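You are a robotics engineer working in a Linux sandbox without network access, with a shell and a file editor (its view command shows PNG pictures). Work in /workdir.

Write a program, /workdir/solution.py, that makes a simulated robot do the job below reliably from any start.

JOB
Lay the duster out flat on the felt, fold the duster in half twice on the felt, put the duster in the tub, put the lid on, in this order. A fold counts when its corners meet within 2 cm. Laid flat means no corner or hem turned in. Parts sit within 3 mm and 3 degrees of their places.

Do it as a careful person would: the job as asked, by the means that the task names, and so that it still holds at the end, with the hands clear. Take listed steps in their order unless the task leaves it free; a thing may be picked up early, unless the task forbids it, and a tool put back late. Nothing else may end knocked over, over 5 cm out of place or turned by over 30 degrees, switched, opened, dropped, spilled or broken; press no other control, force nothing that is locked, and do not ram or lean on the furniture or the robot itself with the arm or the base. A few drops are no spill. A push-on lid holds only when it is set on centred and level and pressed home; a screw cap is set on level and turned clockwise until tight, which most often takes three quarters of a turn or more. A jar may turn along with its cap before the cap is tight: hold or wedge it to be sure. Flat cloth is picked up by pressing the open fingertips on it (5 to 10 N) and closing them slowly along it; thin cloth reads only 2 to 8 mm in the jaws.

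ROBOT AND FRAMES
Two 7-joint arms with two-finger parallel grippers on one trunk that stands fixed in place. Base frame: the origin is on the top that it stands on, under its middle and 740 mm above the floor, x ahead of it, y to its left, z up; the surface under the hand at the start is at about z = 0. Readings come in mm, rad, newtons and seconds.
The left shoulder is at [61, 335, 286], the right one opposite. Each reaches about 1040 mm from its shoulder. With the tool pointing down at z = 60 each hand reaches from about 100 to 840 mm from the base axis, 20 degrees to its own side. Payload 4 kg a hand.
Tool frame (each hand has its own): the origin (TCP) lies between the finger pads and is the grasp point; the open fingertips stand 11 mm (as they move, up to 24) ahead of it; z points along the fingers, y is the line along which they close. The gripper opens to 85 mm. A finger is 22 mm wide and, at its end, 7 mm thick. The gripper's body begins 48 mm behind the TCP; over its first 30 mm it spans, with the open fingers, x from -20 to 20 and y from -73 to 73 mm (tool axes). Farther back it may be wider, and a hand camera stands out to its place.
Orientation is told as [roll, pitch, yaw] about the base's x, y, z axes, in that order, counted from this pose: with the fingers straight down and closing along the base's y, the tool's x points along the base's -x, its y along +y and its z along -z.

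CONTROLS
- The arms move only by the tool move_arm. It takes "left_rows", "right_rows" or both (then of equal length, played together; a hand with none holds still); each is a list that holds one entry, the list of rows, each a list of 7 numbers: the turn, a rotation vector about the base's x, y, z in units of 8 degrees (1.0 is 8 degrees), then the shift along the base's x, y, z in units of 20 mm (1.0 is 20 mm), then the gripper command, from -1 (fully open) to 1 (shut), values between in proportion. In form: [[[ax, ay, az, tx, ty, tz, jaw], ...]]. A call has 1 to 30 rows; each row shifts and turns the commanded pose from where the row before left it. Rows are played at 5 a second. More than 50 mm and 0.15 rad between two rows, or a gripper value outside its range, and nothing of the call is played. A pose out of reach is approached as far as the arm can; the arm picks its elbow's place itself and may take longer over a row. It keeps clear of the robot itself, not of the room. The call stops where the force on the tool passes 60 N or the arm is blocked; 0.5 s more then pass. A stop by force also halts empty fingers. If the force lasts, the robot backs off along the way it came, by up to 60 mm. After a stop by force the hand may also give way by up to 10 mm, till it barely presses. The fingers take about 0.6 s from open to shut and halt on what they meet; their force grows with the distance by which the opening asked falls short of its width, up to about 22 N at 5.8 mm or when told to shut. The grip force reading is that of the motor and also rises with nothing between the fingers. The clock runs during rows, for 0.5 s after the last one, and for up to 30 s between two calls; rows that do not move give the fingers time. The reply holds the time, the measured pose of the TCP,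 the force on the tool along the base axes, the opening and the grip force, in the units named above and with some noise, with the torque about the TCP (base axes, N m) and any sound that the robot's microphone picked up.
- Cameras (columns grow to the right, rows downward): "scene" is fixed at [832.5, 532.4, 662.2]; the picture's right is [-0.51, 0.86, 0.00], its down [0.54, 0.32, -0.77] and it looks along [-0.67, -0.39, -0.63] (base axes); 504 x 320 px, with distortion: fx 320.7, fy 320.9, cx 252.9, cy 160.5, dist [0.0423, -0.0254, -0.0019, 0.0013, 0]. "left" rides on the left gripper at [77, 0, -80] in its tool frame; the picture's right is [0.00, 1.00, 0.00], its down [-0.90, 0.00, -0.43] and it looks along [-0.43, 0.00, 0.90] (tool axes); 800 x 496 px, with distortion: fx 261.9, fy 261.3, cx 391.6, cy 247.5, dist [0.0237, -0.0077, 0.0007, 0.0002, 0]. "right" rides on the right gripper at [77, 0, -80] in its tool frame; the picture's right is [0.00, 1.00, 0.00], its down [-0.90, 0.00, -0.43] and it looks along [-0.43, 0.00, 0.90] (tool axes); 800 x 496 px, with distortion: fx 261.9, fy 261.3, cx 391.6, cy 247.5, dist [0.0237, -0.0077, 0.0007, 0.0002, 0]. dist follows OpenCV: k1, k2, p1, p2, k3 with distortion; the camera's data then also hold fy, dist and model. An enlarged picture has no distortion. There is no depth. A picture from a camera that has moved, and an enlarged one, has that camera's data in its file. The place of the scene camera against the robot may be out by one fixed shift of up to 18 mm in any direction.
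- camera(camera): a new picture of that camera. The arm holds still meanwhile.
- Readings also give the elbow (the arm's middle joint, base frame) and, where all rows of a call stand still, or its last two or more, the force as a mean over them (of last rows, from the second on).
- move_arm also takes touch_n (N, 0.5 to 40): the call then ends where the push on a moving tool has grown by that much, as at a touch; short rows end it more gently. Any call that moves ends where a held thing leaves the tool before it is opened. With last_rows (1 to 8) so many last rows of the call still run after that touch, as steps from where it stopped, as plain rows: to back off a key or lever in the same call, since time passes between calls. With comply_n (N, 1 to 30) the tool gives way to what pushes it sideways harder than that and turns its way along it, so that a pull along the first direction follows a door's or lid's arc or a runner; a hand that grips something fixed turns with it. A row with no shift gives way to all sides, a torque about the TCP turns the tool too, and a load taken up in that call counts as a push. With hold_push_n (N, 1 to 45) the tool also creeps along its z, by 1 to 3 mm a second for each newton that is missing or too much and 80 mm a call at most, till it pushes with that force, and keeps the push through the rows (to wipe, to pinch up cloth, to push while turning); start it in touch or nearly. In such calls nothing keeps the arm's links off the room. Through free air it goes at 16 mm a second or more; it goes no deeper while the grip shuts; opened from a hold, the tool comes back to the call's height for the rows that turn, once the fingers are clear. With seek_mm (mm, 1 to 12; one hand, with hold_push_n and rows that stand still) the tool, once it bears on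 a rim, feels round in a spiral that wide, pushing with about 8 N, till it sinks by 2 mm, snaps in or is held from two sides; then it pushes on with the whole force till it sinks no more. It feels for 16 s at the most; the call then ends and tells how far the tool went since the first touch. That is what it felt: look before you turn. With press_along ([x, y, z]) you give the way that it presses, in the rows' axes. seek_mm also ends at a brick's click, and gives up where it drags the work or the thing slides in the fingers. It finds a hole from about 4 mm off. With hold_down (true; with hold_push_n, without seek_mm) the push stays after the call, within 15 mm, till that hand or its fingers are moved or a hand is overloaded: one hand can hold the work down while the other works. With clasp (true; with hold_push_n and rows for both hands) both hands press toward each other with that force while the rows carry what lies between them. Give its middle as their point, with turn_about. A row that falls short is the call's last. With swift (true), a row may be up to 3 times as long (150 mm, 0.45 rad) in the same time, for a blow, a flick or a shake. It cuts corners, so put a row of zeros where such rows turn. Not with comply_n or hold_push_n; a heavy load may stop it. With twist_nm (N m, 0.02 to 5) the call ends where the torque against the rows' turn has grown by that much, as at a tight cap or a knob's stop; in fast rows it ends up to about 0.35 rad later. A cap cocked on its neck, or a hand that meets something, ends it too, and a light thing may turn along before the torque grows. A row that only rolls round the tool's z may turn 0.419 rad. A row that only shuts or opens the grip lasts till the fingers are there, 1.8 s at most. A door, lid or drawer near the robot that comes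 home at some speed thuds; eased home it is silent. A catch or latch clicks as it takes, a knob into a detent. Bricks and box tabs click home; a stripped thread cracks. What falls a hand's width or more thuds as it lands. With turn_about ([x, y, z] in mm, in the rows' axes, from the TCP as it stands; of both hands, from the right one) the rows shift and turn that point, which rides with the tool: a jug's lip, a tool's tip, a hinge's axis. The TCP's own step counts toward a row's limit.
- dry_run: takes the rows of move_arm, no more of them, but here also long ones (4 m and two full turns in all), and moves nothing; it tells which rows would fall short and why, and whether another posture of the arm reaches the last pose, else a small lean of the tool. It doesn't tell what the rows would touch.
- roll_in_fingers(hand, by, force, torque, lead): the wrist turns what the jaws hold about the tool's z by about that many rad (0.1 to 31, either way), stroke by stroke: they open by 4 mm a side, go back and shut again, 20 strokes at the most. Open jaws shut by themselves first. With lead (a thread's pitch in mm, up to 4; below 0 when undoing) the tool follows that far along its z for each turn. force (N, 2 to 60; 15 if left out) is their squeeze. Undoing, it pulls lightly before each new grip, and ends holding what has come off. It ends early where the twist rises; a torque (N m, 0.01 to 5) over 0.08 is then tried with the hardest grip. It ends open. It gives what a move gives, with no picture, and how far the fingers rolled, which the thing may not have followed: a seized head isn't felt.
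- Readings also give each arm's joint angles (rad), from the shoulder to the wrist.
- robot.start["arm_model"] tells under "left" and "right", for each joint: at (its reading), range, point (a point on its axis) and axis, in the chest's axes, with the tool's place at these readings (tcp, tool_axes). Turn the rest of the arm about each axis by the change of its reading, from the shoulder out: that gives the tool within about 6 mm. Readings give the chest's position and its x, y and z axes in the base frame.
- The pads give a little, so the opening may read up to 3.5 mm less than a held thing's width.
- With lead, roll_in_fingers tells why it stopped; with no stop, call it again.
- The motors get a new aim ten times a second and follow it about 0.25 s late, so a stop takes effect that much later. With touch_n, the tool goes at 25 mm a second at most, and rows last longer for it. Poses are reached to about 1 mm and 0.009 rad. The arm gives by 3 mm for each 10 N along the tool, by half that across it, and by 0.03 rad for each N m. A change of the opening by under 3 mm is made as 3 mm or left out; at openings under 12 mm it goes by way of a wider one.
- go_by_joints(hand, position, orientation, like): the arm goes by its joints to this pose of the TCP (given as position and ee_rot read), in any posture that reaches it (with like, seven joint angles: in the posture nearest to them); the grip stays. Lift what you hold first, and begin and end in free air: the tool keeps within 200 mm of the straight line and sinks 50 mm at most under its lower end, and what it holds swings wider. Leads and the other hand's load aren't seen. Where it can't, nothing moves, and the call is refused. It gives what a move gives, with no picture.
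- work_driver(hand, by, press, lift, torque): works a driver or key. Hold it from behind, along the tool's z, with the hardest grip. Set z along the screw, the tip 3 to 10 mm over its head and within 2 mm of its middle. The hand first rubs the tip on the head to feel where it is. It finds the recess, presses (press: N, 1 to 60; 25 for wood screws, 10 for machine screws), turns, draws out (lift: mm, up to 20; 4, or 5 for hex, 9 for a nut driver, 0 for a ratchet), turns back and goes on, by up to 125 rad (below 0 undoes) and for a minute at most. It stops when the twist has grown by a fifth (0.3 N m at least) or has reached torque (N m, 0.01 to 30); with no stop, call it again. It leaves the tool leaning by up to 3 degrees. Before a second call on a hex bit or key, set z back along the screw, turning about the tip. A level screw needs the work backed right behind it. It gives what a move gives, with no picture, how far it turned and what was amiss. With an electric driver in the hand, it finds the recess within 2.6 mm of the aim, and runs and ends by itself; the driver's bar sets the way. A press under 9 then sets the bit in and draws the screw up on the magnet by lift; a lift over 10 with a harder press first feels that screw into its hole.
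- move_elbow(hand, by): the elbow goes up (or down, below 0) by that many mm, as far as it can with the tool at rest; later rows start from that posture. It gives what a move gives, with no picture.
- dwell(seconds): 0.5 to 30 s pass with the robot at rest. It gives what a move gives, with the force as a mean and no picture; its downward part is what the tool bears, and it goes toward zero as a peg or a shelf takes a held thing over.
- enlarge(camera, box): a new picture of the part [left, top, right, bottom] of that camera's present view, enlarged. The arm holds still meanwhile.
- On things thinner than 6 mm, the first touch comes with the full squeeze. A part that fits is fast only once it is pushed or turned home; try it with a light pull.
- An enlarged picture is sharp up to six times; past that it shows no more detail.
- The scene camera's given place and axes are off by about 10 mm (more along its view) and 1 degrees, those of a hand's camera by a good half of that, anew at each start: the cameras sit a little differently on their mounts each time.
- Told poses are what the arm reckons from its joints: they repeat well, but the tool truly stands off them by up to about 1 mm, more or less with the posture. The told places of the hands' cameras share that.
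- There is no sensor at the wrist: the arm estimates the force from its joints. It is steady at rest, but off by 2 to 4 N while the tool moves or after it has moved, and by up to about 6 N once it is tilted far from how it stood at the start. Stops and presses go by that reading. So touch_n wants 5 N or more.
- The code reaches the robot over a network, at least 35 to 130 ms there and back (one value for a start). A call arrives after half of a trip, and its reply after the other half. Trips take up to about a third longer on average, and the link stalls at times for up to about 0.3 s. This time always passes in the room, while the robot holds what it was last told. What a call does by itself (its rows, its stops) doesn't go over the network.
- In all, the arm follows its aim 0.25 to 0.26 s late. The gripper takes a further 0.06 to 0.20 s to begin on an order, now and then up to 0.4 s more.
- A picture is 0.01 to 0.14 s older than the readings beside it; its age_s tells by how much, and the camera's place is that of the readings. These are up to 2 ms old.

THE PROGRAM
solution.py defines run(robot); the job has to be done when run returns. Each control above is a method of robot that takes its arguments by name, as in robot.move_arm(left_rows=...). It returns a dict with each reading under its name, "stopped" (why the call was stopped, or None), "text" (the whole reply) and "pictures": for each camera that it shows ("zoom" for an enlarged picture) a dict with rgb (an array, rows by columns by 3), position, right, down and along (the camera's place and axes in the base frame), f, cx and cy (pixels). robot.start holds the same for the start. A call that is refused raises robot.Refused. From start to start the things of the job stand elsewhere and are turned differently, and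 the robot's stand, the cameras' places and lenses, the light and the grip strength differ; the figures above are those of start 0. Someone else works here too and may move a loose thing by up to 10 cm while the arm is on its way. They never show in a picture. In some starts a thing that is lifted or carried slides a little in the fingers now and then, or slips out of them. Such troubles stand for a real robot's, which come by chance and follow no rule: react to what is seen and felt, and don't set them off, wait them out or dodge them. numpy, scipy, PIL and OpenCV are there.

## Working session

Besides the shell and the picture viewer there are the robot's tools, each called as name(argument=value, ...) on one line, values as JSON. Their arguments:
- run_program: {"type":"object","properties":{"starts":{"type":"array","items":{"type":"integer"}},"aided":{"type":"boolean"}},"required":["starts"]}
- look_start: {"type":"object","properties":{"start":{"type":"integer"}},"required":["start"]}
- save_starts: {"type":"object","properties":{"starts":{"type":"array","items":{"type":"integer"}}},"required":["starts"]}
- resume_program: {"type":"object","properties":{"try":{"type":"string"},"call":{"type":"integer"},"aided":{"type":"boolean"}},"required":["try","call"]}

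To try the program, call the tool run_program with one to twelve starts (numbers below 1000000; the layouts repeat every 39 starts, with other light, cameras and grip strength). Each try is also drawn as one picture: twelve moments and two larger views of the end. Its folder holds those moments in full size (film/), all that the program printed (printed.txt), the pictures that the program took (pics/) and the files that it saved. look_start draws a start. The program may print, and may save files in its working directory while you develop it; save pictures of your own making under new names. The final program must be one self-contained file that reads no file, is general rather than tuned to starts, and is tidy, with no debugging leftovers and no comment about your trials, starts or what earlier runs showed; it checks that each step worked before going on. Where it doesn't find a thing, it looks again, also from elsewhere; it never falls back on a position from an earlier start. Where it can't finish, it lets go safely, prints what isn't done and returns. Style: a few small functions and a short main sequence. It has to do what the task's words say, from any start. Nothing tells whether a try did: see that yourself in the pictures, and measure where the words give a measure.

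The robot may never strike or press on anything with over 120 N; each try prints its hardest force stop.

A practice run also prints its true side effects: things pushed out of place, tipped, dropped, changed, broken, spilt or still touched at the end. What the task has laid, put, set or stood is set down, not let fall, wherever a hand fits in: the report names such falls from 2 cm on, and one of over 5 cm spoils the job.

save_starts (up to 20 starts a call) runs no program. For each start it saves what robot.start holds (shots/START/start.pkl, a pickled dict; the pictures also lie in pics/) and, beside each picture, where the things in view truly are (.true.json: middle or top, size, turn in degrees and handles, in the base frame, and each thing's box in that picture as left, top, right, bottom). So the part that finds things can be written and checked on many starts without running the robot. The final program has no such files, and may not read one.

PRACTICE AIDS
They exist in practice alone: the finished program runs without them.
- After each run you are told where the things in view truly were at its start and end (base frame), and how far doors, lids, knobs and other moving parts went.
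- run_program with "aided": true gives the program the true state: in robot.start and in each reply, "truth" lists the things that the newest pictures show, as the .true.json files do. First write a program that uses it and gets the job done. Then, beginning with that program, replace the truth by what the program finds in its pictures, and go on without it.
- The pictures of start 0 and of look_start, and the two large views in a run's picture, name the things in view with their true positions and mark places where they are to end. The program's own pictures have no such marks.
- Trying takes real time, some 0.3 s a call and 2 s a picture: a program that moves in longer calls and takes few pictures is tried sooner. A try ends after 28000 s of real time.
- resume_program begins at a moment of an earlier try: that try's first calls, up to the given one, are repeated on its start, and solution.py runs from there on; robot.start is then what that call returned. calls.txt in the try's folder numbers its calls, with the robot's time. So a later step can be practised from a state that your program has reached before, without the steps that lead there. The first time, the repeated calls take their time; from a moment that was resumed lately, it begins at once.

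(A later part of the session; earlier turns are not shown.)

```bash
cd /workdir; cat src/c_motion.py src/d_bench.py
```

```text
# ---------------------------------------------------------------- arms

# Balls (x, y, height over the fingertips, radius) that cover a hand with its camera.
HAND_BALLS = np.array([(0, y * side, z, r) for y, z, r in ((20, 12, 10), (32, 50, 18), (44, 85, 20)) for side in (1, -1)]
                      + [(0, 0, z, 42) for z in (115, 165, 220, 275, 333)]
                      + [(-77, 0, 112, 24), (36, 0, 130, 22), (-60, 20, 195, 30), (-60, -20, 195, 30)], float)
MAST_BALLS = np.array([(-10, 0, 30, 46), (35, 0, 90, 26), (-20, 0, 90, 30), (-70, 0, 90, 26), (-110, 0, 90, 26)]
                      + [(-15 - 0.27 * z, 0, 100 + z, 20) for z in range(30, 700, 45)], float)
BASE_BALLS = np.array([(60, y, z, 48) for y in (330, -330) for z in range(30, 320, 55)], float)
JOINT_7_SENSE = {'left': -1, 'right': 1}
ANY_LEAN = [0j] + [size * np.exp(1j * way) for size in np.arange(0.15, 0.95, 0.15) for way in np.arange(12) * np.pi / 6]
SIDE_LEAN = 0.12 * np.array([0, 1, -1, 2, -2, 3, -3, 4, -4, 5, -5])
OUT = 14  # the cost from which a pose or a plan is not tried


def tilt(lean):
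    return Rotation.from_rotvec([lean.imag, -lean.real, 0])


def attitude(pose):
    return tilt(complex(pose.lean)) * Rotation.from_rotvec([0, 0, pose.yaw])


def backed_off(pose, distance):
    x, y, z = attitude(pose).apply([0, 0, distance])
    return pose._replace(at=pose.at + complex(x, y), z=pose.z + z)


def raised(poses, by):
    return {hand: pose._replace(z=pose.z + by) for hand, pose in poses.items()}


def between(a, b, share):
    return Pose(*(p + (q - p) * share for p, q in zip(a, b)))


def distance(a, b):
    return np.hypot(abs(b.at - a.at), b.z - a.z)


def bearing(hand, at):
    return np.angle(at - SHOULDER[hand])


def wound(hand, at, yaw):
    """The same yaw, wound so that it lies in the last joint's range."""
    return bearing(hand, at) - (bearing(hand, at) - yaw) % (2 * np.pi)


def arm_balls(hand, pose):
    """Balls that cover the hand and the arm with its elbow up, and how far the posture nears the arm's limits."""
    turn = attitude(pose).as_matrix()
    tip, shoulder = xyz(pose.at, pose.z), xyz(SHOULDER[hand], SHOULDER_Z)
    wrist = tip + turn[:, 2] * WRIST_TO_TIP
    out, span = complex(*(wrist - shoulder)[:2]), np.linalg.norm(wrist - shoulder)
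    rise = np.arctan2(wrist[2] - SHOULDER_Z, abs(out)) + np.arccos(
        np.clip((span ** 2 + UPPER_ARM ** 2 - FOREARM ** 2) / (2 * span * UPPER_ARM), -1, 1))
    elbow = shoulder + UPPER_ARM * xyz(unit(out) * np.cos(rise), np.sin(rise))
    bend = np.arccos((elbow - wrist) @ turn[:, 2] / np.linalg.norm(elbow - wrist))
    excess = [(span - 700) / 10, (320 - span) / 15, (bend - 1.85) / 0.06, (-UPPER_ARM * np.cos(rise) - 40) / 25,
              (abs(pose.yaw - np.angle(out) + np.pi) - 2.2) / 0.2, (abs(np.angle(out)) - 2.4) / 0.2]
    links = np.vstack([np.linspace(wrist, elbow, 6)[1:], np.linspace(elbow, shoulder, 7)[1:-1]])
    hand_part = np.c_[tip + HAND_BALLS[:, :3] @ turn.T, HAND_BALLS[:, 3]]
    return np.vstack([hand_part, np.c_[links, np.full(len(links), 46)]]), excess


def gap(a, b):
    return (np.linalg.norm(a[:, None, :3] - b[None, :, :3], axis=2) - a[:, None, 3] - b[None, :, 3]).min()


def crowding(poses):
    """The cost of the two arms being near each other or crossed."""
    if len(poses) < 2:
        return 0
    balls = [arm_balls(hand, pose)[0] for hand, pose in poses.items()]
    for arm in balls:
        arm[len(HAND_BALLS):, 3] += 20
    ways = {hand: pose.at - SHOULDER[hand] for hand, pose in poses.items()}
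    crossed = all(along(SHOULDER[OTHER[hand]] - SHOULDER[hand], 1j * way) * along(poses[OTHER[hand]].at - SHOULDER[hand], 1j * way) < 0
                  for hand, way in ways.items())
    return max(0, (25 - gap(*balls)) / 7) ** 2 + 8 * crossed


class Arms:
    """Moves the hands along paths: lists of {hand: Pose}."""

    def __init__(self, robot):
        self.robot, self.state = robot, robot.start
        self.jaws = {hand: OPEN for hand in HANDS}

    def pose(self, hand):
        turn = Rotation.from_euler('xyz', self.state[hand + '_ee_rot'])
        down = turn.apply([0, 0, -1])
        x, y, z = self.state[hand + '_position'] + TCP_TO_TIP * down
        lean = complex(*down[:2]) / np.sinc(np.arccos(np.clip(-down[2], -1, 1)) / np.pi)
        yaw = (tilt(lean).inv() * turn).as_rotvec()[2]
        near = bearing(hand, complex(x, y)) - np.pi + JOINT_7_SENSE[hand] * self.state[hand + '_joint angles'][6]
        return Pose(complex(x, y), z, near + np.angle(np.exp(1j * (yaw - near))), lean)

    def poses(self, hands=HANDS):
        return {hand: self.pose(hand) for hand in hands}

    def holds(self, hand):
        return self.jaws[hand] == 0 and self.state[hand + '_opening'] > 0.5

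    def rows(self, path, step, turn):
        now, rows = self.poses({hand for stop in path for hand in stop}), {}
        for stop in path:
            goals = {**now, **stop}
            count = max(max(distance(a, b) / step, (abs(b.yaw - a.yaw) + abs(b.lean - a.lean)) / turn)
                        for a, b in zip(now.values(), goals.values()))
            for hand in now:
                poses = [between(now[hand], goals[hand], share) for share in np.linspace(0, 1, int(count) + 2)]
                places = np.array([xyz(*backed_off(pose, TCP_TO_TIP)[:2]) for pose in poses])
                turns = [(attitude(b) * attitude(a).inv()).as_rotvec(degrees=True) for a, b in zip(poses, poses[1:])]
                rows.setdefault(hand, []).extend(
                    np.r_[t / 8, shift / 20, 1 - 2 * self.jaws[hand] / OPEN].tolist() for t, shift in zip(turns, np.diff(places, axis=0)))
            now = goals
        return rows

    def can_follow(self, path):
        for coarse in (1, 2, 4, 8):
            rows = self.rows(path, 120 * coarse, 0.5 * coarse)
            if max(map(len, rows.values())) <= 30:
                break
        try:
            reply = self.robot.dry_run(**{hand + '_rows': [some] for hand, some in rows.items()})
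        except self.robot.Refused:
            return False
        return not any('fall short' in key for key in reply)

    def play(self, rows, **options):
        """Plays the rows; tells why they were stopped, if they were."""
        for first in range(0, max(map(len, rows.values())), 30):
            self.state = self.robot.move_arm(**{hand + '_rows': [some[first:first + 30]] for hand, some in rows.items()}, **options)
            if self.state['stopped']:
                return self.state['stopped']

    def follow(self, path, step=40):
        """Follows the path to its end; cloth that only settles in the fingers does not end it."""
        holders = [hand for hand in HANDS if self.holds(hand)]
        stopped = self.play(self.rows(path, step, 0.14))
        if not all(map(self.holds, holders)):
            raise Hitch('the duster slipped out of the fingers')
        if stopped and holders and 'left the tool' in stopped:
            hand = holders[0]
            now, stops = self.pose(hand), [stop[hand] for stop in path if hand in stop]
            detours = [distance(a, now) + distance(now, b) - distance(a, b) for a, b in zip(stops, stops[1:])] + [10]
            return self.follow(path[(np.argmin(detours) + 1) % len(detours):], step)
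        for hand, goal in path[-1].items():
            pose = self.pose(hand)
            if stopped or abs(pose.at - goal.at) > 8 or abs(pose.z - goal.z) > 15 or abs(pose.yaw - goal.yaw) > 0.1:
                raise Hitch(f'the {hand} hand did not get there: {stopped}')

    def feel(self, path, step, force):
        """Follows the path until a hand feels this force; tells whether it did."""
        return bool(self.play(self.rows(path, step, 0.14), touch_n=force))

    def set_jaws(self, hands, opening):
        self.jaws.update({hand: opening for hand in hands})
        self.play({hand: [[0] * 6 + [1 - 2 * opening / OPEN]] * 2 for hand in hands})

    def rub(self, shifts, opening, force, settle):
        """Slowly sets the jaws while each hand shifts as given; with a force, the fingertips press down meanwhile."""
        change = max(abs(self.jaws[hand] - opening) for hand in shifts)
        rows, count = {}, int(change // 4.5) + 1 if change else 8
        for hand, shift in shifts.items():
            widths = np.r_[[self.jaws[hand]] * settle, np.linspace(self.jaws[hand], opening, count + 1)[1:], [opening] * 2]
            steps = np.r_[[0] * settle, [shift / count] * count, 0, 0] + 0.12 * (-1) ** np.arange(len(widths))
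            rows[hand] = [[0, 0, 0, s.real / 20, s.imag / 20, 0, 1 - 2 * w / OPEN] for s, w in zip(steps + 0j, widths)]
            self.jaws[hand] = opening
        self.play(rows, **{'hold_push_n': force} if force else {})

    def right_elbows(self, hands):
        for hand in hands:
            wrist = backed_off(self.pose(hand), WRIST_TO_TIP).at
            elbow = complex(*self.state[hand + '_elbow'][:2])
            if abs(along(elbow - SHOULDER[hand], 1j * unit(wrist - SHOULDER[hand]))) > 90:
                try:
                    self.state = self.robot.move_elbow(hand=hand, by=150)
                except self.robot.Refused:
                    pass


def air_way(hand, start, goal, height, swing):
    """Up to the height, across and down. Across is straight, or a swing round the shoulder at this share of the reach."""
    a, b = (pose._replace(z=max(pose.z, height)) for pose in (start, goal))
    way = [between(a, b, share) for share in np.linspace(0, 1, 4)]
    if swing:
        arc = np.exp(np.linspace(np.log(a.at - SHOULDER[hand]), np.log(b.at - SHOULDER[hand]), 4)) * [1, swing, swing, 1]
        way = [pose._replace(at=SHOULDER[hand] + at) for pose, at in zip(way, arc)]
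    return way + [goal]


def air_paths(now, goals):
    """Paths through the air, the plainest first: the hands together, then one after the other."""
    for orders in ([None], list(permutations(goals)) * (len(goals) > 1)):
        for swings, height, order in product(product((0, 1, 0.65), repeat=len(goals)), (130, 300), orders):
            legs = {hand: air_way(hand, now[hand], goals[hand], height, swing) for hand, swing in zip(goals, swings)}
            yield [{hand: pose} for hand in order for pose in legs[hand]] if order else [dict(zip(legs, stop)) for stop in zip(*legs.values())]


# ---------------------------------------------------------------- the workplace

class Bench:
    """What is known of the table and the things on it, and the hands that work there."""

    def __init__(self, robot):
        self.robot, self.arms = robot, Arms(robot)
        self.random = np.random.default_rng(0)
        self.mounts, self.creeps, self.last_held, self.hitches = {}, {}, [], 0
        self.felt = self.tub = self.lid = self.wall = self.duster = self.middle = self.view = self.drape = self.hem = None

    def has_time(self):
        self.arms.state = self.robot.dwell(seconds=0.5)
        return self.arms.state['t'] < PATIENCE

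    def strain(self, hand, pose):
        """The cost of a pose, from the arm's limits and from nearness to things; 0 is easy."""
        balls, excess = arm_balls(hand, pose)
        at, z, radius = balls[:, 0] + 1j * balls[:, 1], balls[:, 2], balls[:, 3]
        gaps = [gap(balls, MAST_BALLS) - 10, gap(balls[:len(HAND_BALLS)], BASE_BALLS) - 10, (z - radius)[4:].min(),
                FELT_TO_WALL - 50 - (along(at - self.felt.at, self.wall) + radius).max()]
        for thing, top in ((self.tub, TUB.top), (self.lid, LID.top)):
            if thing and outside(thing, pose.at) > -35:
                gaps.append((np.hypot(np.maximum(outside(thing, at), 0), np.maximum(z - top, 0)) - radius).min() - 14)
        return sum(max(0, e) ** 2 for e in excess + [(12 - g) / 5 for g in gaps])

    def stance(self, hand, pose, leans=ANY_LEAN, back=0):
        """(cost, pose) for the easiest of these leans, added to the pose's own and then backed off along the tool."""
        best = np.inf, pose
        for lean in leans:
            if abs(lean) ** 2 * 6 >= best[0]:
                break
            leant = backed_off(pose._replace(lean=pose.lean + lean), back)
            best = min(best, (abs(lean) ** 2 * 6 + self.strain(hand, leant), leant), key=cost_of)
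        return best

    def trouble(self, path):
        """The worst strain and crowding on the way along the path."""
        now, worst = self.arms.poses(), 0
        for stop in path:
            goal = {**now, **stop}
            for share in (0.34, 0.67, 1) if goal != now else ():
                poses = {hand: between(now[hand], goal[hand], share) for hand in HANDS}
                worst = max(worst, crowding(poses) + sum(self.strain(hand, poses[hand]) for hand in stop))
            now = goal
        return worst

    def travel(self, goals):
        """Takes the hands through the air to these poses, by a way that is clear of the room and the robot."""
        now, found = self.arms.poses(), []
        if max(self.strain(hand, goal) for hand, goal in goals.items()) > 2 * OUT:
            raise Hitch('there is no room for the arm')
        bound = max(crowding({**now, **ends}) + sum(self.strain(hand, ends[hand]) for hand in goals) for ends in (now, goals))
        for path in air_paths(now, goals):
            cost = self.trouble(path) - bound
            if cost > 1:
                found.append((cost, path))
            elif self.arms.can_follow(path):
                break
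        else:
            path = next((path for cost, path in sorted(found, key=cost_of)[:5] if cost < OUT and self.arms.can_follow(path)), None)
            if not path:
                raise Hitch('no clear way for the ' + ' and '.join(goals) + ' arm')
        self.arms.follow(path)
        self.arms.right_elbows(goals)

    def resting(self, hand, busy):
        """A pose for this hand that is over the table and out of the way of the other one's poses."""
        now, taken = self.arms.pose(hand), np.vstack([arm_balls(OTHER[hand], pose)[0] for pose in busy])

        def cost(pose):
            strain = max(self.strain(hand, stop) for stop in air_way(hand, now, pose, 130, 1)[1:])
            apart = gap(arm_balls(hand, pose)[0], taken)
            off_table = max(0, along(self.felt.at - pose.at, self.wall) - 100) / 25
            return strain + off_table + abs(pose.at - now.at) / 300 - min(abs(pose.at - busy[0].at), 450) / 60 - min(apart, 150) / 15
        places = SHOULDER[hand] + 380 * np.exp(1j * np.radians(np.arange(-105, 106, 15)))
        return min([Pose(at, 230, bearing(hand, at) - np.pi, 0j) for at in places] + [now] * int(now.z > 150), key=cost)

    def go(self, goals, then=()):
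        """Takes hands to their goals, and an idle hand out of the way of these and of the path that follows."""
        for idle in set(HANDS) - set(goals):
            rest = self.resting(idle, [stop[OTHER[idle]] for stop in (goals, *then)])
            if rest != self.arms.pose(idle):
                goals = {**goals, idle: rest}
        try:
            self.travel(goals)
        except Hitch:
            self.make_room(goals)
            self.travel(goals)

    def make_room(self, goals):
        """Takes the empty hands apart; one that finds no clear way makes a short step to where it is less cramped."""
        for hand in [hand for hand in HANDS * 2 if not self.arms.holds(hand)]:
            now, other = self.arms.pose(hand), OTHER[hand]
            try:
                self.travel({hand: self.resting(hand, [self.arms.pose(other), goals.get(other, self.arms.pose(other))])})
            except Hitch:
                steps = [now._replace(at=now.at + 80 * way, z=max(now.z, 100)) for way in np.exp(1j * np.pi / 4 * np.arange(8))]
                steps.sort(key=lambda step: self.trouble([{hand: step}]) + self.strain(hand, step) - abs(step.at - self.arms.pose(other).at) / 50)
                for step in steps[:3]:
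                    if self.arms.can_follow([{hand: step}]):
                        self.arms.follow([{hand: step}], 20)
                        break

    def outlooks(self, at, back, hands=HANDS, axis=None):
        """(cost, hand, pose) for looking down on a place, the best first."""
        found = []
        for hand, way in product(hands, (axis or self.felt.axis) * QUARTERS):
            yaw = wound(hand, at, np.angle(way))
            cost, pose = self.stance(hand, Pose(at + way * (300 - back) / 3.5, 0, yaw, 0j), back=back)
            x, y, _ = attitude(pose).apply([-77, 0, 104])
            cost += (abs(pose.at + complex(x, y) - at) / 80) ** 2 + abs(yaw - self.arms.pose(hand).yaw) / 4
            found.append((cost + abs(at - SHOULDER[hand]) / 500 + (hand not in self.mounts), hand, pose))
        return sorted(found, key=cost_of)

    def picture(self, camera, close=False):
        if close:
            picture = self.robot.enlarge(camera=camera, box=[140, 0, 660, 322])['pictures']['zoom']
        else:
            picture = self.robot.camera(camera=camera)['pictures'][camera]
        return View(picture, self.mounts.get(camera, np.zeros(6)))

    def view_from(self, outlooks, close=True):
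        """A picture from the first of these outlooks that a hand gets to."""
        for _, hand, pose in outlooks[:4]:
            self.arms.jaws[hand] = OPEN
            try:
                self.go({hand: pose})
            except Hitch:
                continue
            self.view = self.picture(hand, close)
            return self.view
        raise Hitch('no hand gets to look there')

    def all_views(self):
        return [self.picture(camera) for camera in ('scene',) + HANDS]

    def calibrate(self, hand):
        """Finds the felt exactly, and how the hand's camera sits on its mount, from views of the felt's edges."""
        views, outlooks = [], self.outlooks(self.felt.at, 380, [hand])
        ordered = sorted(outlooks[:3], key=lambda outlook: outlook[2].yaw)
        if abs(ordered[0][2].yaw - self.arms.pose(hand).yaw) > abs(ordered[-1][2].yaw - self.arms.pose(hand).yaw):
            ordered.reverse()
        for outlook in ordered:
            try:
                views.append(self.view_from([outlook], close=False))
            except Hitch:
                continue
        felt = len(views) > 1 and search(views, FELT, self.felt.at, 120)
        felt = felt and refine(views, FELT, felt, calibrate=True)
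        if not felt:
            raise Hitch('the felt is not seen from above')
        self.felt, self.mounts[hand] = felt, views[0].mount
        return views

    def look_down(self, at, back, axis=None):
        """A close view of the place from above, by a calibrated camera."""
        hand = self.outlooks(at, back, axis=axis)[0][1]
        if hand not in self.mounts:
            self.calibrate(hand)
        return self.view_from(self.outlooks(at, back, [hand], axis))

    def measure(self, kind, guess):
        """The tub's or the lid's exact place, looked for near the guess and then all over the table."""
        for _ in range(4):
            if guess:
                view = self.look_down(guess.at, 235 + kind.top, guess.axis)
                seen = search([view], kind, guess.at, 130)
                exact = seen and abs(seen.at - guess.at) < 30 and refine([view], kind, seen)
                if exact and abs(exact.side - kind.side) < 9:
                    return exact
            guess = guess and seen or search(self.all_views(), kind, self.felt.at, 550)
        raise Hitch(f'the {kind.name} is not to be seen')

    def keep_track(self, view):
        """Measures the tub or the lid anew if the view shows it away from its place."""
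        for name, kind in (('tub', TUB), ('lid', LID)):
            if strayed(view, kind, getattr(self, name)):
                with suppress(Hitch):
                    setattr(self, name, self.measure(kind, getattr(self, name)))
                    plan_lays(self)

    def outline(self):
        """The duster's outline from above; it is looked for where it was last and then all over the table."""
        for _ in range(5):
            ring = duster_ring([self.look_down(self.duster, 300)], self.duster, 330, 1.2, self.felt, self.tub)
            if ring is not None and abs(ring.mean() - self.duster) < 70:
                self.duster = ring.mean()
                self.keep_track(self.view)
                return ring
            if ring is None:
                ring = duster_ring(self.all_views(), self.felt.at, 650, 4, self.felt, self.tub)
            self.duster = self.felt.at + 300 * self.random.normal(size=2) @ [1, 1j] if ring is None else ring.mean()
        raise Hitch('the duster is not to be seen')


def cost_of(entry):
    return entry[0]


def survey(bench):
    """Looks for the things, and where one is missed, again with the cameras higher up and turned."""
    for turn in (0.6, -0.6, 1.2, 0):
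        try:
            return find_things(bench)
        except Hitch:
            bench.arms.play(bench.arms.rows([{hand: pose._replace(z=330, yaw=bearing(hand, pose.at) - np.pi + turn)
                                              for hand, pose in bench.arms.poses().items()}], 40, 0.14))
    find_things(bench)


def find_things(bench):
    """Finds the felt, the wall, the tub, the lid and the duster."""
    views = bench.all_views()
    felt = bench.felt = search(views, FELT, 300, 700)
    if not felt:
        raise Hitch('the felt is not to be seen')
    tub, lid = search(views, TUB, felt.at, 450), search(views, LID, felt.at, 550)
    # The felt lies at the table's front edge, so nothing stands beyond that side; the wall is opposite.
    standing = np.array([MAST, *SHOULDER.values()] + [thing.at for thing in (tub, lid) if thing]) - felt.at
    bench.wall = -min(felt.axis * QUARTERS, key=lambda way: along(standing, way).max())
    views += bench.calibrate(bench.outlooks((tub or felt).at, 285)[0][1])
    bench.tub = bench.measure(TUB, tub)
    bench.lid = bench.measure(LID, search(views, LID, felt.at, 550))
    ring = duster_ring(views, felt.at, 650, 4, bench.felt, bench.tub)
    bench.duster = felt.at if ring is None else ring.mean()
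    plan_lays(bench)
```

```bash
cd /workdir; cat src/e_cloth.py
```

```text
# ---------------------------------------------------------------- pinching and laying cloth

def middle_of(poses):
    return np.mean([pose.at for pose in poses.values()])


def stances(bench, poses):
    """(cost, poses) with the leans that the arms need; near the table a hand's two fingers stay level."""
    cost, leant = 0, {}
    for hand, pose in poses.items():
        way, inward = np.exp(1j * pose.yaw), middle_of(poses) - pose.at
        splay = way * along(inward, way) / (abs(inward) + 1) * max(0, 100 - abs(inward)) / 800
        strain, leant[hand] = bench.stance(hand, pose._replace(lean=pose.lean + splay), ANY_LEAN if pose.z > 40 else SIDE_LEAN * way)
        cost += strain
    return cost + crowding(leant), leant


def spanning(poses, span):
    return {hand: pose._replace(at=middle_of(poses) + span / 2 * unit(pose.at - middle_of(poses))) for hand, pose in poses.items()}


def span_of(poses):
    return abs(poses['left'].at - poses['right'].at)


def touching(poses):
    """The poses shifted so that the lower edges of leaning fingertips touch where their middles were."""
    return {hand: pose._replace(at=pose.at + 9 * pose.lean / max(abs(pose.lean), 0.2)) for hand, pose in poses.items()}


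def pinch_stances(bench, grips):
    """(cost, poses) for every way to share the grips out among the hands, the best first."""
    found = []
    for hands, sides in product(permutations(HANDS, len(grips)), product((1j, -1j), repeat=len(grips))):
        cost, poses = stances(bench, {hand: Pose(grip.at, 0, wound(hand, grip.at, np.angle(grip.inward * side)), 0j)
                                      for hand, grip, side in zip(hands, grips, sides)})
        found.append((cost, touching(poses)))
    return sorted(found, key=cost_of)


def clutter(bench, points, overhang=-14):
    """The cost of cloth lying at these points, off the felt or against other things."""
    gaps = [overhang - outside(bench.felt, points), FELT.side / 2 + along(points - bench.felt.at, bench.wall),
            outside(bench.tub, points) - 26, outside(bench.lid, points) - 12]
    gaps += [abs(points - post) - 66 for post in (MAST, *SHOULDER.values())]
    return sum((max(0, -gap.min()) / 11) ** 2 for gap in gaps)


def rectangle(length, width):
    ring = np.exp(2j * np.pi * np.arange(48) / 48)
    ring /= np.maximum(abs(ring.real), abs(ring.imag))
    return (ring.real * length + 1j * ring.imag * width) / 2


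def lay_plans(bench, held, ahead, lay, limit=OUT):
    """(cost, way, path) for hanging the cloth over a spot's far end (4 stops) and drawing it down; the best first."""
    middle, height, plans = middle_of(held), max(pose.z for pose in held.values()), []
    high = lay.length + 50
    for spot_cost, centre, way in lay.spots:
        end, turn = centre + way * lay.behind, np.angle(way / ahead)
        across = end - way * lay.run - middle
        stops = [(middle + across * share, turn * share, max(z * high, min(height, high)))
                 for share, z in ((0, 0.45), (0.3, 0.9), (0.65, 1), (1, 1))]
        stops += [(end + way * s, turn, z) for s, z in ((15 - lay.run, lay.length + 22), (130 - lay.run, lay.length - 35),
                                                        (-lay.length / 2 + 8, lay.length / 2 - 5), (-15, 32), (10, 14), (0, 2))]
        base, worst, path = spot_cost + abs(turn) / 3 + abs(across) / 800, 0, []
        for at, angle, z in reversed(stops):
            if base + worst >= limit:
                break
            cost, poses = stances(bench, {hand: Pose(at + (pose.at - middle) * np.exp(1j * angle), z, pose.yaw + angle, 0j)
                                          for hand, pose in held.items()})
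            worst, path = max(worst, cost), [poses] + path
        if base + worst < limit:
            plans.append((base + worst, way, path))
            limit = min(limit, base + worst + 2)
    return sorted(plans, key=cost_of)


def best_move(bench, moves):
    """Of (cost, move)s the one that costs least with the arms' strain, its pinching poses and the path after them.

    After hitches the choice is left more and more to chance, so that they are not repeated."""
    limit, best = min(moves, key=cost_of)[0] + 3 * OUT, None
    for doubt, move in sorted(moves, key=cost_of):
        for cost, poses in pinch_stances(bench, move.grips) if doubt < limit else ():
            base = doubt + cost / 2 + bench.random.uniform(0, 0.6 + 3 * min(bench.hitches, 5))
            if cost < OUT and base < limit:
                for lay_cost, _, path in lay_plans(bench, poses, move.ahead, move.lay, min(OUT, 2 * (limit - base)))[:1]:
                    limit, best = base + lay_cost / 2, (move, poses, path)
    if not best:
        raise Hitch('the duster lies out of reach')
    return best


def hover(bench, poses, width, then=(), ring=None):
    """Takes the fingers, opened so wide, over their places; with a ring, sees that the duster still lies so."""
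    if not width:
        bench.arms.set_jaws(poses, 0)
    bench.arms.jaws.update(dict.fromkeys(poses, width))
    bench.go({hand: backed_off(pose, 70) for hand, pose in poses.items()}, then)
    for hand in poses if ring is not None and bench.hitches < 2 else ():
        if not still_there(bench.picture(hand), ring, 12 if hand in bench.mounts else 24):
            raise Hitch('the duster has been moved')


def touch_down(bench, poses):
    bench.arms.follow([{hand: backed_off(pose, 22) for hand, pose in poses.items()}], 20)
    bench.arms.feel([{hand: backed_off(pose, 1) for hand, pose in poses.items()}], 5, 7)


def pinch(bench, poses, force, creeps=(0, 0)):
    """Presses the hovering fingers on the cloth and shuts them, each hand creeping as given; a miss is tried farther in."""
    arms, width = bench.arms, max(bench.arms.jaws[hand] for hand in poses)
    touch_down(bench, poses)
    arms.rub(dict(zip(poses, creeps)), 0, force, 6)
    for (hand, pose), creep in zip(poses.items(), creeps):
        if creep and not arms.holds(hand):
            deeper = {hand: pose._replace(at=pose.at + 12 * unit(creep))}
            arms.follow([{hand: backed_off(arms.pose(hand), 25)}], 20)
            arms.jaws[hand] = width
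            touch_down(bench, deeper)
            arms.rub({hand: creep}, 0, force + 2, 6)
    bench.creeps = {hand: creep / np.exp(1j * poses[hand].yaw) for hand, creep in zip(poses, creeps)}
    if not all(map(arms.holds, poses)):
        wipe_off(bench, width + 6)
        raise Hitch('the pinch took nothing')


def try_hold(bench, hands, width):
    """Lifts the pinched cloth a little, and lays it back if a hand turns out to have too little of it."""
    arms, down = bench.arms, bench.arms.poses(hands)
    arms.play(arms.rows([raised(down, 35)] * 3, 12, 0.14))
    if min(arms.state[hand + '_opening'] for hand in hands) < (1.3 if bench.hitches < 2 else 0.5):
        arms.play(arms.rows([raised(down, 3)], 12, 0.14))
        wipe_off(bench, width + 6)
        raise Hitch('the pinch did not hold')


def hang(bench, hands, ahead, lay):
    """Carries the cloth to where it hangs ready to be laid; returns the way that it will be drawn and that path."""
    for _, way, path in lay_plans(bench, bench.arms.poses(hands), ahead, lay, 2 * OUT)[:6]:
        if bench.arms.can_follow(path):
            bench.arms.follow(path[:4])
            bench.arms.right_elbows(hands)
            bench.duster = middle_of(path[-1]) - way * lay.behind
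            return way, path[4:]
    raise Hitch('there is no way to lay the duster from this hold')


def wipe_off(bench, width):
    """Lets go of a pinch on the table: the fingers press and wipe back the way they crept as they open."""
    arms = bench.arms
    held = arms.poses(bench.creeps)
    bench.last_held = [pose.at for pose in held.values()]
    arms.rub({hand: -1.47 * bench.creeps[hand] * np.exp(1j * pose.yaw) for hand, pose in held.items()}, width, 5, 3)
    arms.follow([raised(arms.poses(held), 70)], 25)


def set_down(bench):
    """After a hitch: one hand lowers what is still held, on the felt if it can; then the hands let go and rise."""
    arms = bench.arms
    bench.hitches += 1
    high = [hand for hand in HANDS if arms.holds(hand) and arms.pose(hand).z > 40]
    if high:
        hand = min(high, key=lambda hand: abs(bench.middle - SHOULDER[hand]))
        arms.set_jaws([OTHER[hand]], 45)
        with suppress(Hitch):
            yaw = bearing(hand, bench.middle) - bearing(hand, arms.pose(hand).at) + arms.pose(hand).yaw
            bench.go({hand: bench.stance(hand, Pose(bench.middle, 60, yaw, 0j))[1]})
        arms.feel([{hand: arms.pose(hand)._replace(z=10)}], 20, 10)
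        bench.duster = arms.pose(hand).at
    for hand in HANDS:
        arms.set_jaws([hand], max(arms.jaws[hand], 45))
    for hand in HANDS:
        if arms.pose(hand).z < 90:
            arms.play(arms.rows([{hand: backed_off(arms.pose(hand), 90 - arms.pose(hand).z)}], 25, 0.14))


def felt_spots(bench, length, width, onward):
    """The best (cost, middle, way)s for cloth of this size on the felt; onward(middle, way) costs the next step."""
    spots, shape = [], rectangle(length, width)
    room = (FELT.side - width) / 2 - 12
    for way in bench.felt.axis * np.exp(2j * np.pi * np.arange(24) / 24):
        fits = sorted([(clutter(bench, middle + way * shape) + abs(middle - bench.middle) / 400, middle)
                       for middle in grid(bench.felt.at, room, room / 4, bench.felt.axis).ravel()], key=cost_of)
        spots += [(cost, middle, way) for cost, middle in fits if cost < fits[0][0] + 1]
    spots = sorted(spots, key=cost_of)
    spots = [spot for spot in spots if spot[0] < spots[0][0] + 4]
    spots = sorted([(cost + onward(middle, way), middle, way) for cost, middle, way in spots[::len(spots) // 150 + 1]], key=cost_of)
    kept = []
    for cost, middle, way in spots:
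        if not any(abs(way - other) < 0.3 and abs(middle - near) < 45 for _, near, other in kept):
            kept.append((cost - spots[0][0], middle, way))
    return kept[:16]


# ---------------------------------------------------------------- spreading the duster

CORNER_WIDTH, CREASE_WIDTH = 38, 46
GRIP_TURNS = ((0, 0), (2.5, 0.7), (2.5, -0.7))  # (doubt, turn of the fingers from a corner's diagonal)s


def corner_grip(corner, turn=0):
    return Grip(corner.at + corner.inward * np.clip(29 - corner.blunt, 18, 27), corner.inward * np.exp(1j * turn))


def plan_lays(bench):
    """Plans how the duster is laid on the felt, from a hem or from one corner, so that two hands reach it afterwards."""
    def two_hands(middle, outwards, size):
        return pinch_stances(bench, [Grip(middle + size * out, -out) for out in outwards])[0][0] / 2

    def onward(middle, way):
        costs = (extra + two_hands(middle, hem * unit(1 + np.array([1j, -1j])), 178) for extra, hem in ((0, -way), (1, 1j * way), (1, -1j * way)))
        tail, over_edge = next(costs), max(0, along(bench.felt.at - middle + 236 * way, bench.wall) - 150) / 50
        return over_edge + (tail if tail < 1.5 else min(tail, *costs))
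    bench.middle = bench.felt.at
    bench.hem = Lay(266, 350, 114, felt_spots(bench, DUSTER_SIDE, DUSTER_SIDE, onward))
    bench.middle = middle = bench.hem.spots[0][1]
    kite = np.r_[np.linspace(-250, 200, 12), 100j, -100j]
    drapes = [(clutter(bench, middle + way * kite, 30) / 2 + min(two_hands(middle, (way, -way), 160), 6), middle, way)
              for way in bench.felt.axis * np.exp(2j * np.pi * np.arange(12) / 12)]
    bench.drape = Lay(380, 440, 165, sorted(drapes, key=cost_of))


def falseness(corner):
    """How little this looks like one of the duster's own corners, lying open."""
    return min(max((corner.angle - np.pi / 2) / 0.25, (np.pi / 2 - corner.angle) / 0.8) + max(0, corner.blunt - 3) / 4, 4)


def spreading_moves(ring, drape, hem, last_held):
    """(doubt, move)s: two corners for two hands, best those of one hem; else any point of the outline for one hand."""
    corners, moves = corners_of(ring), []
    for a, b in permutations(corners, 2):
        length, ahead = abs(b.at - a.at), -1j * unit(b.at - a.at)
        beyond = along(ring - a.at, ahead)
        if length > 150 and beyond.max() < 25 - beyond.min():
            lesser, greater = sorted(map(falseness, (a, b)))
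            doubt = lesser + greater / 2 + max(0, 285 - length) / 50 + 1.5 * (length > 325) + beyond.max() / 25
            doubt += sum(abs(corner.at - at) < 75 for corner in (a, b) for at in last_held) ** 2 * (len(last_held) - 1) * 0.6
            moves += [(doubt + one + other, Move([corner_grip(a, turn), corner_grip(b, other_turn)], ahead, hem))
                      for (one, turn), (other, other_turn) in product(GRIP_TURNS, repeat=2)]
    for corner in corners:
        moves.append((11 + falseness(corner) - abs(corner.at - ring.mean()) / 150, Move([corner_grip(corner)], -corner.inward, drape)))
    for point, inward in zip(ring[::25], 1j * unit(np.roll(ring, -8) - np.roll(ring, 8))[::25]):
        moves.append((15, Move([Grip(point + 24 * inward, inward)], -inward, drape)))
    return moves


def stretch(bench, sure):
    """Draws the hands apart until the cloth between them is taut: by a little where it is sure to be a whole hem."""
    arms = bench.arms

    def apart(by):
        return [spanning(arms.poses(), span_of(arms.poses()) + by)]
    arms.follow(apart(np.clip(234 - span_of(arms.poses()), 5, 12) if sure else 4), 3)
    if not sure and arms.feel(apart(max(266 - span_of(arms.poses()), 4)), 2, 3.5):
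        arms.follow(apart(-5))


def draw_down(bench, path):
    """Lays the hanging duster along the path and lets go."""
    bench.arms.follow(path[:3], 25)
    bench.arms.right_elbows(path[0])
    bench.arms.follow(path[3:], 25)
    wipe_off(bench, CORNER_WIDTH + 6)


def spread(bench, ring, moves):
    """One round of lifting the duster and laying it down again."""
    nearly_flat = area(ring) > 0.89 * DUSTER_SIDE ** 2
    move, poses, path = best_move(bench, moves)
    hover(bench, poses, CORNER_WIDTH, path, ring if nearly_flat else None)
    pinch(bench, poses, 7, [grip.inward * (CORNER_WIDTH / 2 - 2) for grip in move.grips])
    try_hold(bench, poses, CORNER_WIDTH)
    way, path = hang(bench, poses, move.ahead, move.lay)
    if len(poses) == 2:
        stretch(bench, nearly_flat and abs(move.grips[0].at - move.grips[1].at) > 238)
        widened = span_of(bench.arms.poses()) - span_of(path[0])
        path = [spanning(stop, span_of(stop) + widened) for stop in path]
        if widened > 20 or not bench.arms.can_follow(path):
            path = hang(bench, HANDS, way, move.lay)[1]
    draw_down(bench, path)


def smooth(bench, ring):
    """Presses on both ends of each slack hem that two hands reach, and pulls it straight."""
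    arms, quad = bench.arms, quad_of(ring)
    spots = quad + 26 * unit(ring.mean() - quad)
    for ends, slack in zip(zip(spots, np.roll(spots, -1)), DUSTER_SIDE - abs(np.roll(quad, -1) - quad)):
        way = unit(ends[1] - ends[0])
        cost, poses = min((stances(bench, {hand: Pose(at, 0, wound(hand, at, np.angle(way * turn)), 0j) for hand, at, turn in zip(hands, ends, turns)})
                           for hands, turns in product(permutations(HANDS), product(QUARTERS, repeat=2))), key=cost_of)
        if slack > 6 and cost < OUT / 2:
            hover(bench, poses, 0)
            touch_down(bench, poses)
            arms.rub(dict(zip(poses, np.array([-1, 1]) * way * min(7 + slack / 2, 22))), 0, 6, 4)
            arms.follow([raised(arms.poses(), 60)], 25)


def tips_of(ring):
    """The four corners of the open duster, each with the place that it would have if it were pointed."""
    quad, tips = quad_of(ring), []
    for index, (before, corner, after) in enumerate(zip(np.roll(quad, 1), quad, np.roll(quad, -1))):
        inward = unit(unit(before - corner) + unit(after - corner))
        depth = along(ring - corner, inward)
        width = np.ptp(along(ring[depth < depth.min() + 8], 1j * inward))
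        tips.append(Corner(corner, inward, 2 * np.arctan(width / 16), depth.min(), index))
    return tips


def turned_in(ring):
    return [tip for tip in tips_of(ring) if tip.blunt > 10 or tip.angle > 2.19]


def sweep_out(bench, corner):
    """Pins the cloth behind a corner with one finger, while the other skims outward and opens what lies folded on top."""
    arms, width = bench.arms, np.clip(2 * corner.blunt + 12, 38, 68)
    cost, poses = pinch_stances(bench, [Grip(corner.at + corner.inward * (width + 6), corner.inward)])[0]
    if cost < OUT:
        poses = {hand: pose._replace(lean=pose.lean - 0.04 * corner.inward) for hand, pose in poses.items()}
        hover(bench, poses, 0)
        touch_down(bench, poses)
        arms.rub({hand: -corner.inward * width / 2 for hand in poses}, width, 5, 4)
        arms.follow([raised(arms.poses(poses), 70)], 25)


def turn_over(bench, ring, corner):
    """Lifts the duster by its sides, away from this corner, and lays it on its face: what was tucked under is on top."""
    moves, lay = [], Lay(212, 296, 63, bench.hem.spots)
    for first in (corner.index + 1, corner.index + 2):
        a, b, c, d = np.roll(quad_of(ring), -first)
        across, ways = unit(b - a), (unit(d - a), unit(c - b))
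        grips = [Grip(a + 80 * ways[0] + 18 * across, ways[0]), Grip(b + 80 * ways[1] - 18 * across, ways[1])]
        moves.append((0, Move(grips, unit(sum(ways)), lay)))
    move, poses, path = best_move(bench, moves)
    hover(bench, poses, CREASE_WIDTH, path, ring)
    pinch(bench, poses, 7)
    try_hold(bench, HANDS, CREASE_WIDTH)
    path = hang(bench, HANDS, move.ahead, lay)[1]
    bench.arms.follow(path[:-2] + [raised(path[-1], 9)], 25)
    release_crease(bench)


def release_crease(bench):
    bench.last_held = [pose.at for pose in bench.arms.poses().values()]
    bench.arms.set_jaws(HANDS, 18)
    bench.arms.follow([raised(bench.arms.poses(), 70)], 25)


def lies_open(bench, ring, share, overhang=25):
    """Whether the duster lies on the felt as a square that covers this share of its full size."""
    quad = quad_of(ring)
    return (area(ring) > share * DUSTER_SIDE ** 2 and outside(bench.felt, ring).max() < overhang
            and abs(quad - np.roll(quad, 1)).min() > (share - 0.01) * DUSTER_SIDE)


def lies_flat(bench, ring):
    """Whether the duster lies fully open on the felt, with four pointed corners and straight hems."""
    return (lies_open(bench, ring, 0.952, 8) and not turned_in(ring)
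            and all(stray < 16 for _, _, stray in sides_of(ring, corners_of(ring))))


def sweep_corners(bench, ring, corners):
    for corner in corners:
        sweep_out(bench, corner)
    return bench.outline() if corners else ring


def tidy(bench, ring):
    """Opens the corners of the open duster and straightens its hems, as far as that is needed; returns its outline then."""
    ring = sweep_corners(bench, ring, turned_in(ring))
    if lies_open(bench, ring, 0.9, 8) and not lies_flat(bench, ring) and all(tip.blunt < 13 for tip in tips_of(ring)):
        smooth(bench, ring)
        ring = bench.outline()
    return ring


def untuck(bench, ring):
    """Turns the duster over, opens the corners at its far end and lays it out from there."""
    def far(at):
        return min(abs(at - held) for held in bench.last_held) > 120
    turn_over(bench, ring, max(tips_of(ring), key=lambda corner: corner.blunt))
    ring = bench.outline()
    ring = sweep_corners(bench, ring, [corner for corner in turned_in(ring) if far(corner.at)])
    spread(bench, ring, [(doubt + 6 * sum(not far(grip.at) for grip in move.grips), move)
                         for doubt, move in spreading_moves(ring, bench.drape, bench.hem, [])])


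def flatten(bench, ring):
    """Lays the duster out, beginning with this outline, until it lies flat; returns its outline then."""
    stubborn = 0
    while bench.has_time():
        try:
            ring = bench.outline() if ring is None else ring
            if lies_open(bench, ring, 0.88) and bench.hitches < 2:
                ring = tidy(bench, ring)
                if lies_flat(bench, ring):
                    return ring
                stubborn += 2 if turned_in(ring) else 1
            elif lies_open(bench, ring, 0.83):
                stubborn += 1
            if stubborn > 1 and lies_open(bench, ring, 0.83) and not bench.hitches:
                stubborn = 0
                untuck(bench, ring)
            else:
                crowded = 6 * bench.hitches * (outside(bench.felt, ring.mean()) > 0)
                spread(bench, ring, [(doubt + crowded * len(move.grips), move)
                                     for doubt, move in spreading_moves(ring, bench.drape, bench.hem, bench.last_held)])
            bench.hitches = 0
        except Hitch:
            set_down(bench)
        ring = None
    raise Hitch('the duster does not come to lie flat')
```

```bash
cd /workdir; cat src/f_fold.py
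```

```text
# ---------------------------------------------------------------- folding

HALF = DUSTER_SIDE / 2
# The hands' ways as (ahead of the folded duster's middle, height)s. Held by a hem, the far half is drawn down backwards
# and the near half is brought forward over it. Held by a crease, both halves are drawn down together.
HEM_LAY = ((154, 276), (84, 235), (-31, 195), (-66, 135), (-72, 88), (-12, 52), (33, 3))
CREASE_LAY = ((-153, 160), (-143, 125), (-78, 100), (-13, 65), (37, 28), (62, 11))
LANDING = ((-14, 42, 0.2), (9, 27, 0.35), (6, 7, 0.3), (6, 3, 0))  # (ahead of the end, height, slant of the fingers)s
HEM_SPAN = 292
CREASE_PINCHES = ((44, 6), (42, 7), (46, 5), (44, 3), (40, 6))  # (opening, shift from the middle)s for one try after another
TWO_LAYERS = (2.6, 5.8)  # what the jaws read when they clamp a loop of both layers


def carried(held, to, turn, z):
    """The hands' poses after they are taken together to that middle and height, and turned about it."""
    spin, level = np.exp(1j * turn), np.mean([pose.z for pose in held.values()])
    return {hand: Pose(to + (pose.at - middle_of(held)) * spin, z + pose.z - level, pose.yaw + turn, pose.lean * spin)
            for hand, pose in held.items()}


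def steady_stances(bench, stops, limit, upright=False):
    """(cost, first poses) with one sideways lean for each hand that serves at all the stops; the first may better be upright."""
    cost, leans = 0, {}
    for hand in stops[0]:
        best = limit, 0
        for lean in SIDE_LEAN:
            worst = least = 40 * lean ** 2 + (6 if upright and lean and not leans else 0)
            for pose in (stop[hand] for stop in stops):
                if worst < best[0]:
                    worst = max(worst, least + bench.strain(hand, pose._replace(lean=pose.lean + lean * np.exp(1j * pose.yaw))))
            best = min(best, (worst, lean), key=cost_of)
        cost, leans[hand] = cost + best[0], best[1]
        if cost >= limit:
            return np.inf, None
    leant = [{hand: pose._replace(lean=pose.lean + leans[hand] * np.exp(1j * pose.yaw)) for hand, pose in stop.items()} for stop in stops]
    cost += max(map(crowding, leant))
    return (cost, leant[0]) if cost < limit else (np.inf, None)


def holds_of(grips, splays=(0, 0)):
    """Every way to share two grips out among the hands, which lean apart by these angles."""
    apart = unit(grips[1].at - grips[0].at)
    for hands, sides in product(permutations(HANDS), product((1j, -1j), repeat=2)):
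        yield {hand: Pose(grip.at, 0, wound(hand, grip.at, np.angle(grip.inward * side)), splay * apart)
               for hand, grip, side, splay in zip(hands, grips, sides, splays)}


def fold_path(held, ahead, lay, middle, way):
    """Lifts what is held (3 stops), and lays it down that way so that the folded duster has its middle there."""
    start, (run, top), turn = middle_of(held), lay[0], np.angle(way / ahead)
    rise = [carried(held, start + (middle + way * run - start) * share, turn * share, top * z) for share, z in ((0, 0.55), (0.1, 0.95), (0.55, 1))]
    return rise + [carried(held, middle + way * s, turn, z) for s, z in lay]


def fold_cost(bench, held, ahead, lay, middle, way, limit):
    """(cost, pinching poses) for a fold by this hold."""
    path = fold_path(held, ahead, lay, middle, way)
    effort = abs(np.angle(way / ahead)) / 2 + abs(middle - middle_of(held)) / 400
    cost, poses = steady_stances(bench, [held, path[-1]] + [path[3]] * (lay is CREASE_LAY), limit - effort, lay is CREASE_LAY)
    for stop in (3, 5, 7, 1) if poses and lay is HEM_LAY else ():
        if cost + effort < limit:
            cost = max(cost, stances(bench, fold_path(poses, ahead, lay, middle, way)[stop])[0])
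    return cost + effort, poses


def best_fold(bench, holds, lay, spots):
    """Of (poses, the side that they face)s and spots, the easiest: its pinching poses, side, lay, middle and way."""
    best, limit = None, 2 * OUT
    holds = [(held, ahead) for held, ahead in holds if steady_stances(bench, [held], OUT, lay is CREASE_LAY)[0] < OUT]
    for (spot_cost, middle, way), (held, ahead) in product(spots, holds):
        if spot_cost < limit and along(way, ahead) > -0.1:
            cost, poses = fold_cost(bench, held, ahead, lay, middle, way, min(OUT, limit - spot_cost))
            if cost < min(OUT, limit - spot_cost):
                best, limit = (touching(poses), ahead, lay, middle, way), spot_cost + cost
    if not best:
        raise Hitch('the hands do not reach to fold the duster')
    return best


def fold_spots(bench, width, trail, onward):
    """(cost, middle, way)s on the felt for a folded duster that first touches at the trail; onward(middle, way) costs the next step."""
    spots, shape = [], rectangle(HALF + 30, width + 16)
    for way in bench.felt.axis * np.exp(2j * np.pi * np.arange(12) / 12):
        for middle in grid(bench.felt.at, 105, 52.5, bench.felt.axis).ravel():
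            cost = clutter(bench, middle + way * shape, -10) + clutter(bench, middle + way * (np.linspace(-0.5j, 0.5j, 7) * width + trail), 30) / 8
            if cost < 3:
                spots.append((cost + onward(middle, way), middle, way))
    return sorted(spots, key=cost_of)


def crease_holds(hems, fold):
    """The holds across the doubled duster, at these points of its hems and of its folded edge."""
    across = unit(fold - hems)
    grips = [Grip(hems + 8 * across, 1j * across), Grip(fold - 8 * across, 1j * across)]
    return list(product(holds_of(grips, (0, -0.22)), (1j * across, -1j * across)))


def second_fold_cost(bench, middle, way):
    """How hard the doubled duster is to fold again from there, and then to turn its creases toward the tub."""
    best = OUT
    for (held, ahead), shift in product(crease_holds(middle + 73 * way, middle - 73 * way), (0, -60)):
        best = min(best, fold_cost(bench, held, ahead, CREASE_LAY, middle + shift * ahead, ahead, best)[0])
    return best + 1.2 * (1 + along(way, unit(bench.tub.at - middle)))


def facing(ring, way):
    """The outline's corners, beginning with the side that faces that way."""
    quad = quad_of(ring)
    return np.roll(quad, -np.argmax(along(quad + np.roll(quad, -1), way)))


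def corner_seen(bench, hand, near, inward, reach):
    """Where the hand's own camera sees the duster's corner, lying open near that place."""
    ring = duster_ring([bench.picture(hand)], near, 120, 0.8, bench.felt, bench.tub)
    for corner in corners_of(ring) if ring is not None else ():
        if abs(corner.at - near) < reach and along(corner.inward, inward) > 0.9 and 0.9 < corner.angle < 2 and corner.blunt < 11:
            return corner.at - corner.inward * corner.blunt
    raise Hitch('a corner does not lie open where it should')


def lay_far_half(bench, path, way, inwards):
    """Hangs the duster and lays its far half, anew while a corner of that tucks under; returns where these corners lie."""
    for _ in range(3):
        bench.arms.follow(path[:4])
        bench.arms.right_elbows(HANDS)
        bench.arms.follow(path[4:-1], 25)
        with suppress(Hitch):
            return {hand: corner_seen(bench, hand, path[-1][hand].at - 43 * inward, inward, 70) for hand, inward in inwards.items()}
        path = path[5:2:-1] + path[3:]
    bench.arms.follow(path[:3])
    draw_down(bench, hang(bench, HANDS, way, bench.hem)[1])
    raise Hitch('a corner stays tucked under')


def landing(bench, hand, pose, way):
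    """The hand's last poses in bringing a corner home that way, with as much slant as the arm allows."""
    options = [[pose._replace(at=pose.at + way * s, z=z, lean=pose.lean + way * slant * share) for s, z, slant in LANDING]
               for share in (1, 0.7, 0.4, 0)]
    return min(options, key=lambda poses: max(8, *(bench.strain(hand, stop) for stop in poses)))


def fold_once(bench, ring):
    """Takes the flat duster by two corners and lays these on the other two; returns the way to the folded edge."""
    arms, quad, holds = bench.arms, quad_of(ring), []
    for a, b in zip(quad, np.roll(quad, -1)):
        across = unit(b - a)
        grips = [Grip(a + (11 + 27j) * across, 1j * across), Grip(b + (-11 + 27j) * across, 1j * across)]
        holds += [(held, -1j * across) for held in holds_of(grips)]
    spots = fold_spots(bench, DUSTER_SIDE, 125, lambda *spot: second_fold_cost(bench, *spot))
    poses, ahead, lay, middle, way = best_fold(bench, holds, HEM_LAY, spots)
    inwards = {hand: unit(unit(middle_of(poses) - pose.at) - ahead) for hand, pose in poses.items()}
    hover(bench, poses, CORNER_WIDTH, fold_path(poses, ahead, lay, middle, way))
    corners = {hand: corner_seen(bench, hand, min(quad, key=lambda at: abs(at - pose.at)), inwards[hand], 22) for hand, pose in poses.items()}
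    pinch(bench, poses, 7, [-ahead * (CORNER_WIDTH / 2 - 2)] * 2)
    held = {hand: pose._replace(at=arms.pose(hand).at) for hand, pose in poses.items()}
    span = span_of(held) + max(0, HEM_SPAN - abs(corners['left'] - corners['right']))
    try_hold(bench, HANDS, CORNER_WIDTH)
    path, bench.duster = [stances(bench, stop)[1] for stop in fold_path(spanning(held, span), ahead, lay, middle, way)], middle
    mates = lay_far_half(bench, path, way, {hand: inward * way / ahead for hand, inward in inwards.items()})
    spin = unit((mates['left'] - mates['right']) / (corners['left'] - corners['right']))
    ends = spanning({hand: Pose(mates[hand] + (pose.at - corners[hand]) * spin, 0, pose.yaw + np.angle(spin), pose.lean * spin)
                     for hand, pose in held.items()}, span)
    arms.follow([dict(zip(ends, stop)) for stop in zip(*(landing(bench, *end, ahead * spin) for end in ends.items()))], 15)
    wipe_off(bench, CORNER_WIDTH + 6)
    return -ahead * spin


def shifted(poses, by):
    return {hand: pose._replace(at=pose.at + by) for hand, pose in poses.items()}


def middle_line(ring, to_crease):
    """The middles of the doubled duster's hems and of its folded edge."""
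    quad = facing(ring, -to_crease)
    axis = unit(quad[1] - quad[0])
    local, middles = (ring - quad[:2].mean()) / axis, []
    for depth in (22, HALF - 30):
        ends = local.real[abs(local.imag - depth) < 9]
        middle = (np.median(ends[ends < 0]) + np.median(ends[ends > 0])) / 2
        edge = local.imag[(abs(local.real - middle) < 26) & (abs(local.imag - depth) < 60)]
        middles.append(quad[:2].mean() + axis * complex(middle, edge.mean()))
    return middles


def take_crease(bench, poses, ahead, width):
    """Pinches up a loop of the doubled duster; at the hems the jaws must read both layers, or the inner one would fall out."""
    arms, (at_hems, _) = bench.arms, poses
    pinch(bench, poses, 8, [ahead * (width / 2 - 2)] * 2)
    arms.follow([raised(arms.poses(), 7)] * 2, 4)
    if not TWO_LAYERS[0] - 0.4 * (bench.hitches > 2) <= arms.state[at_hems + '_opening'] <= TWO_LAYERS[1] + (bench.hitches > 2):
        arms.follow([raised(arms.poses(), -5)], 4)
        wipe_off(bench, width + 6)
        raise Hitch('the pinch missed a layer')
    return {hand: pose._replace(at=arms.pose(hand).at) for hand, pose in poses.items()}


def fold_again(bench, ring, to_crease):
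    """Lifts the doubled duster across its middle and lays it down fourfold; returns the ways to its first and second crease."""
    hems, fold = middle_line(ring, to_crease)
    across, (width, shift) = unit(fold - hems), CREASE_PINCHES[bench.hitches % len(CREASE_PINCHES)]

    def to_first(way):
        return 1j * way * np.sign(along(1j * way, across) or 1)

    def onward(middle, way):
        return stowing_plan(bench, middle + 72 * (way + to_first(way)), to_first(way), way, ROUGH_LEANS)[0]
    poses, *lay = best_fold(bench, crease_holds(hems, fold), CREASE_LAY, fold_spots(bench, HALF + 30, -140, onward))
    poses = shifted(poses, -shift * lay[0])
    hover(bench, poses, width, fold_path(poses, *lay), ring)
    path, bench.duster = fold_path(take_crease(bench, poses, lay[0], width), *lay), lay[-2]
    bench.arms.follow(path[:4], 25)
    bench.arms.follow(path[4:], 20)
    release_crease(bench)
    return [across * lay[-1] / lay[0], lay[-1]]


def is_folded(bench, ring, to_crease, width):
    """Whether the duster lies on the felt as a neat oblong; a layer that is askew or short makes another stand out."""
    quad = facing(ring, to_crease)
    local = (ring - quad[:2].mean()) / (1j * unit(quad[1] - quad[0]))
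    return (HALF - 22 < local.real.max() < HALF + 10 and width - 20 < np.ptp(local.imag) < width + (18 if width > HALF else 12)
            and area(ring) > 0.84 * HALF * width and outside(bench.felt, ring).max() < 5)


def unfold(bench, ring, creases):
    """Lays the folded duster out again by the corners that lie away from its creases."""
    def creased(move):
        return sum(along(grip.at - ring.mean(), way) > 0 for grip in move.grips for way in creases)
    spread(bench, ring, [(doubt + 4 * creased(move), move) for doubt, move in spreading_moves(ring, bench.drape, bench.hem, [])])
```

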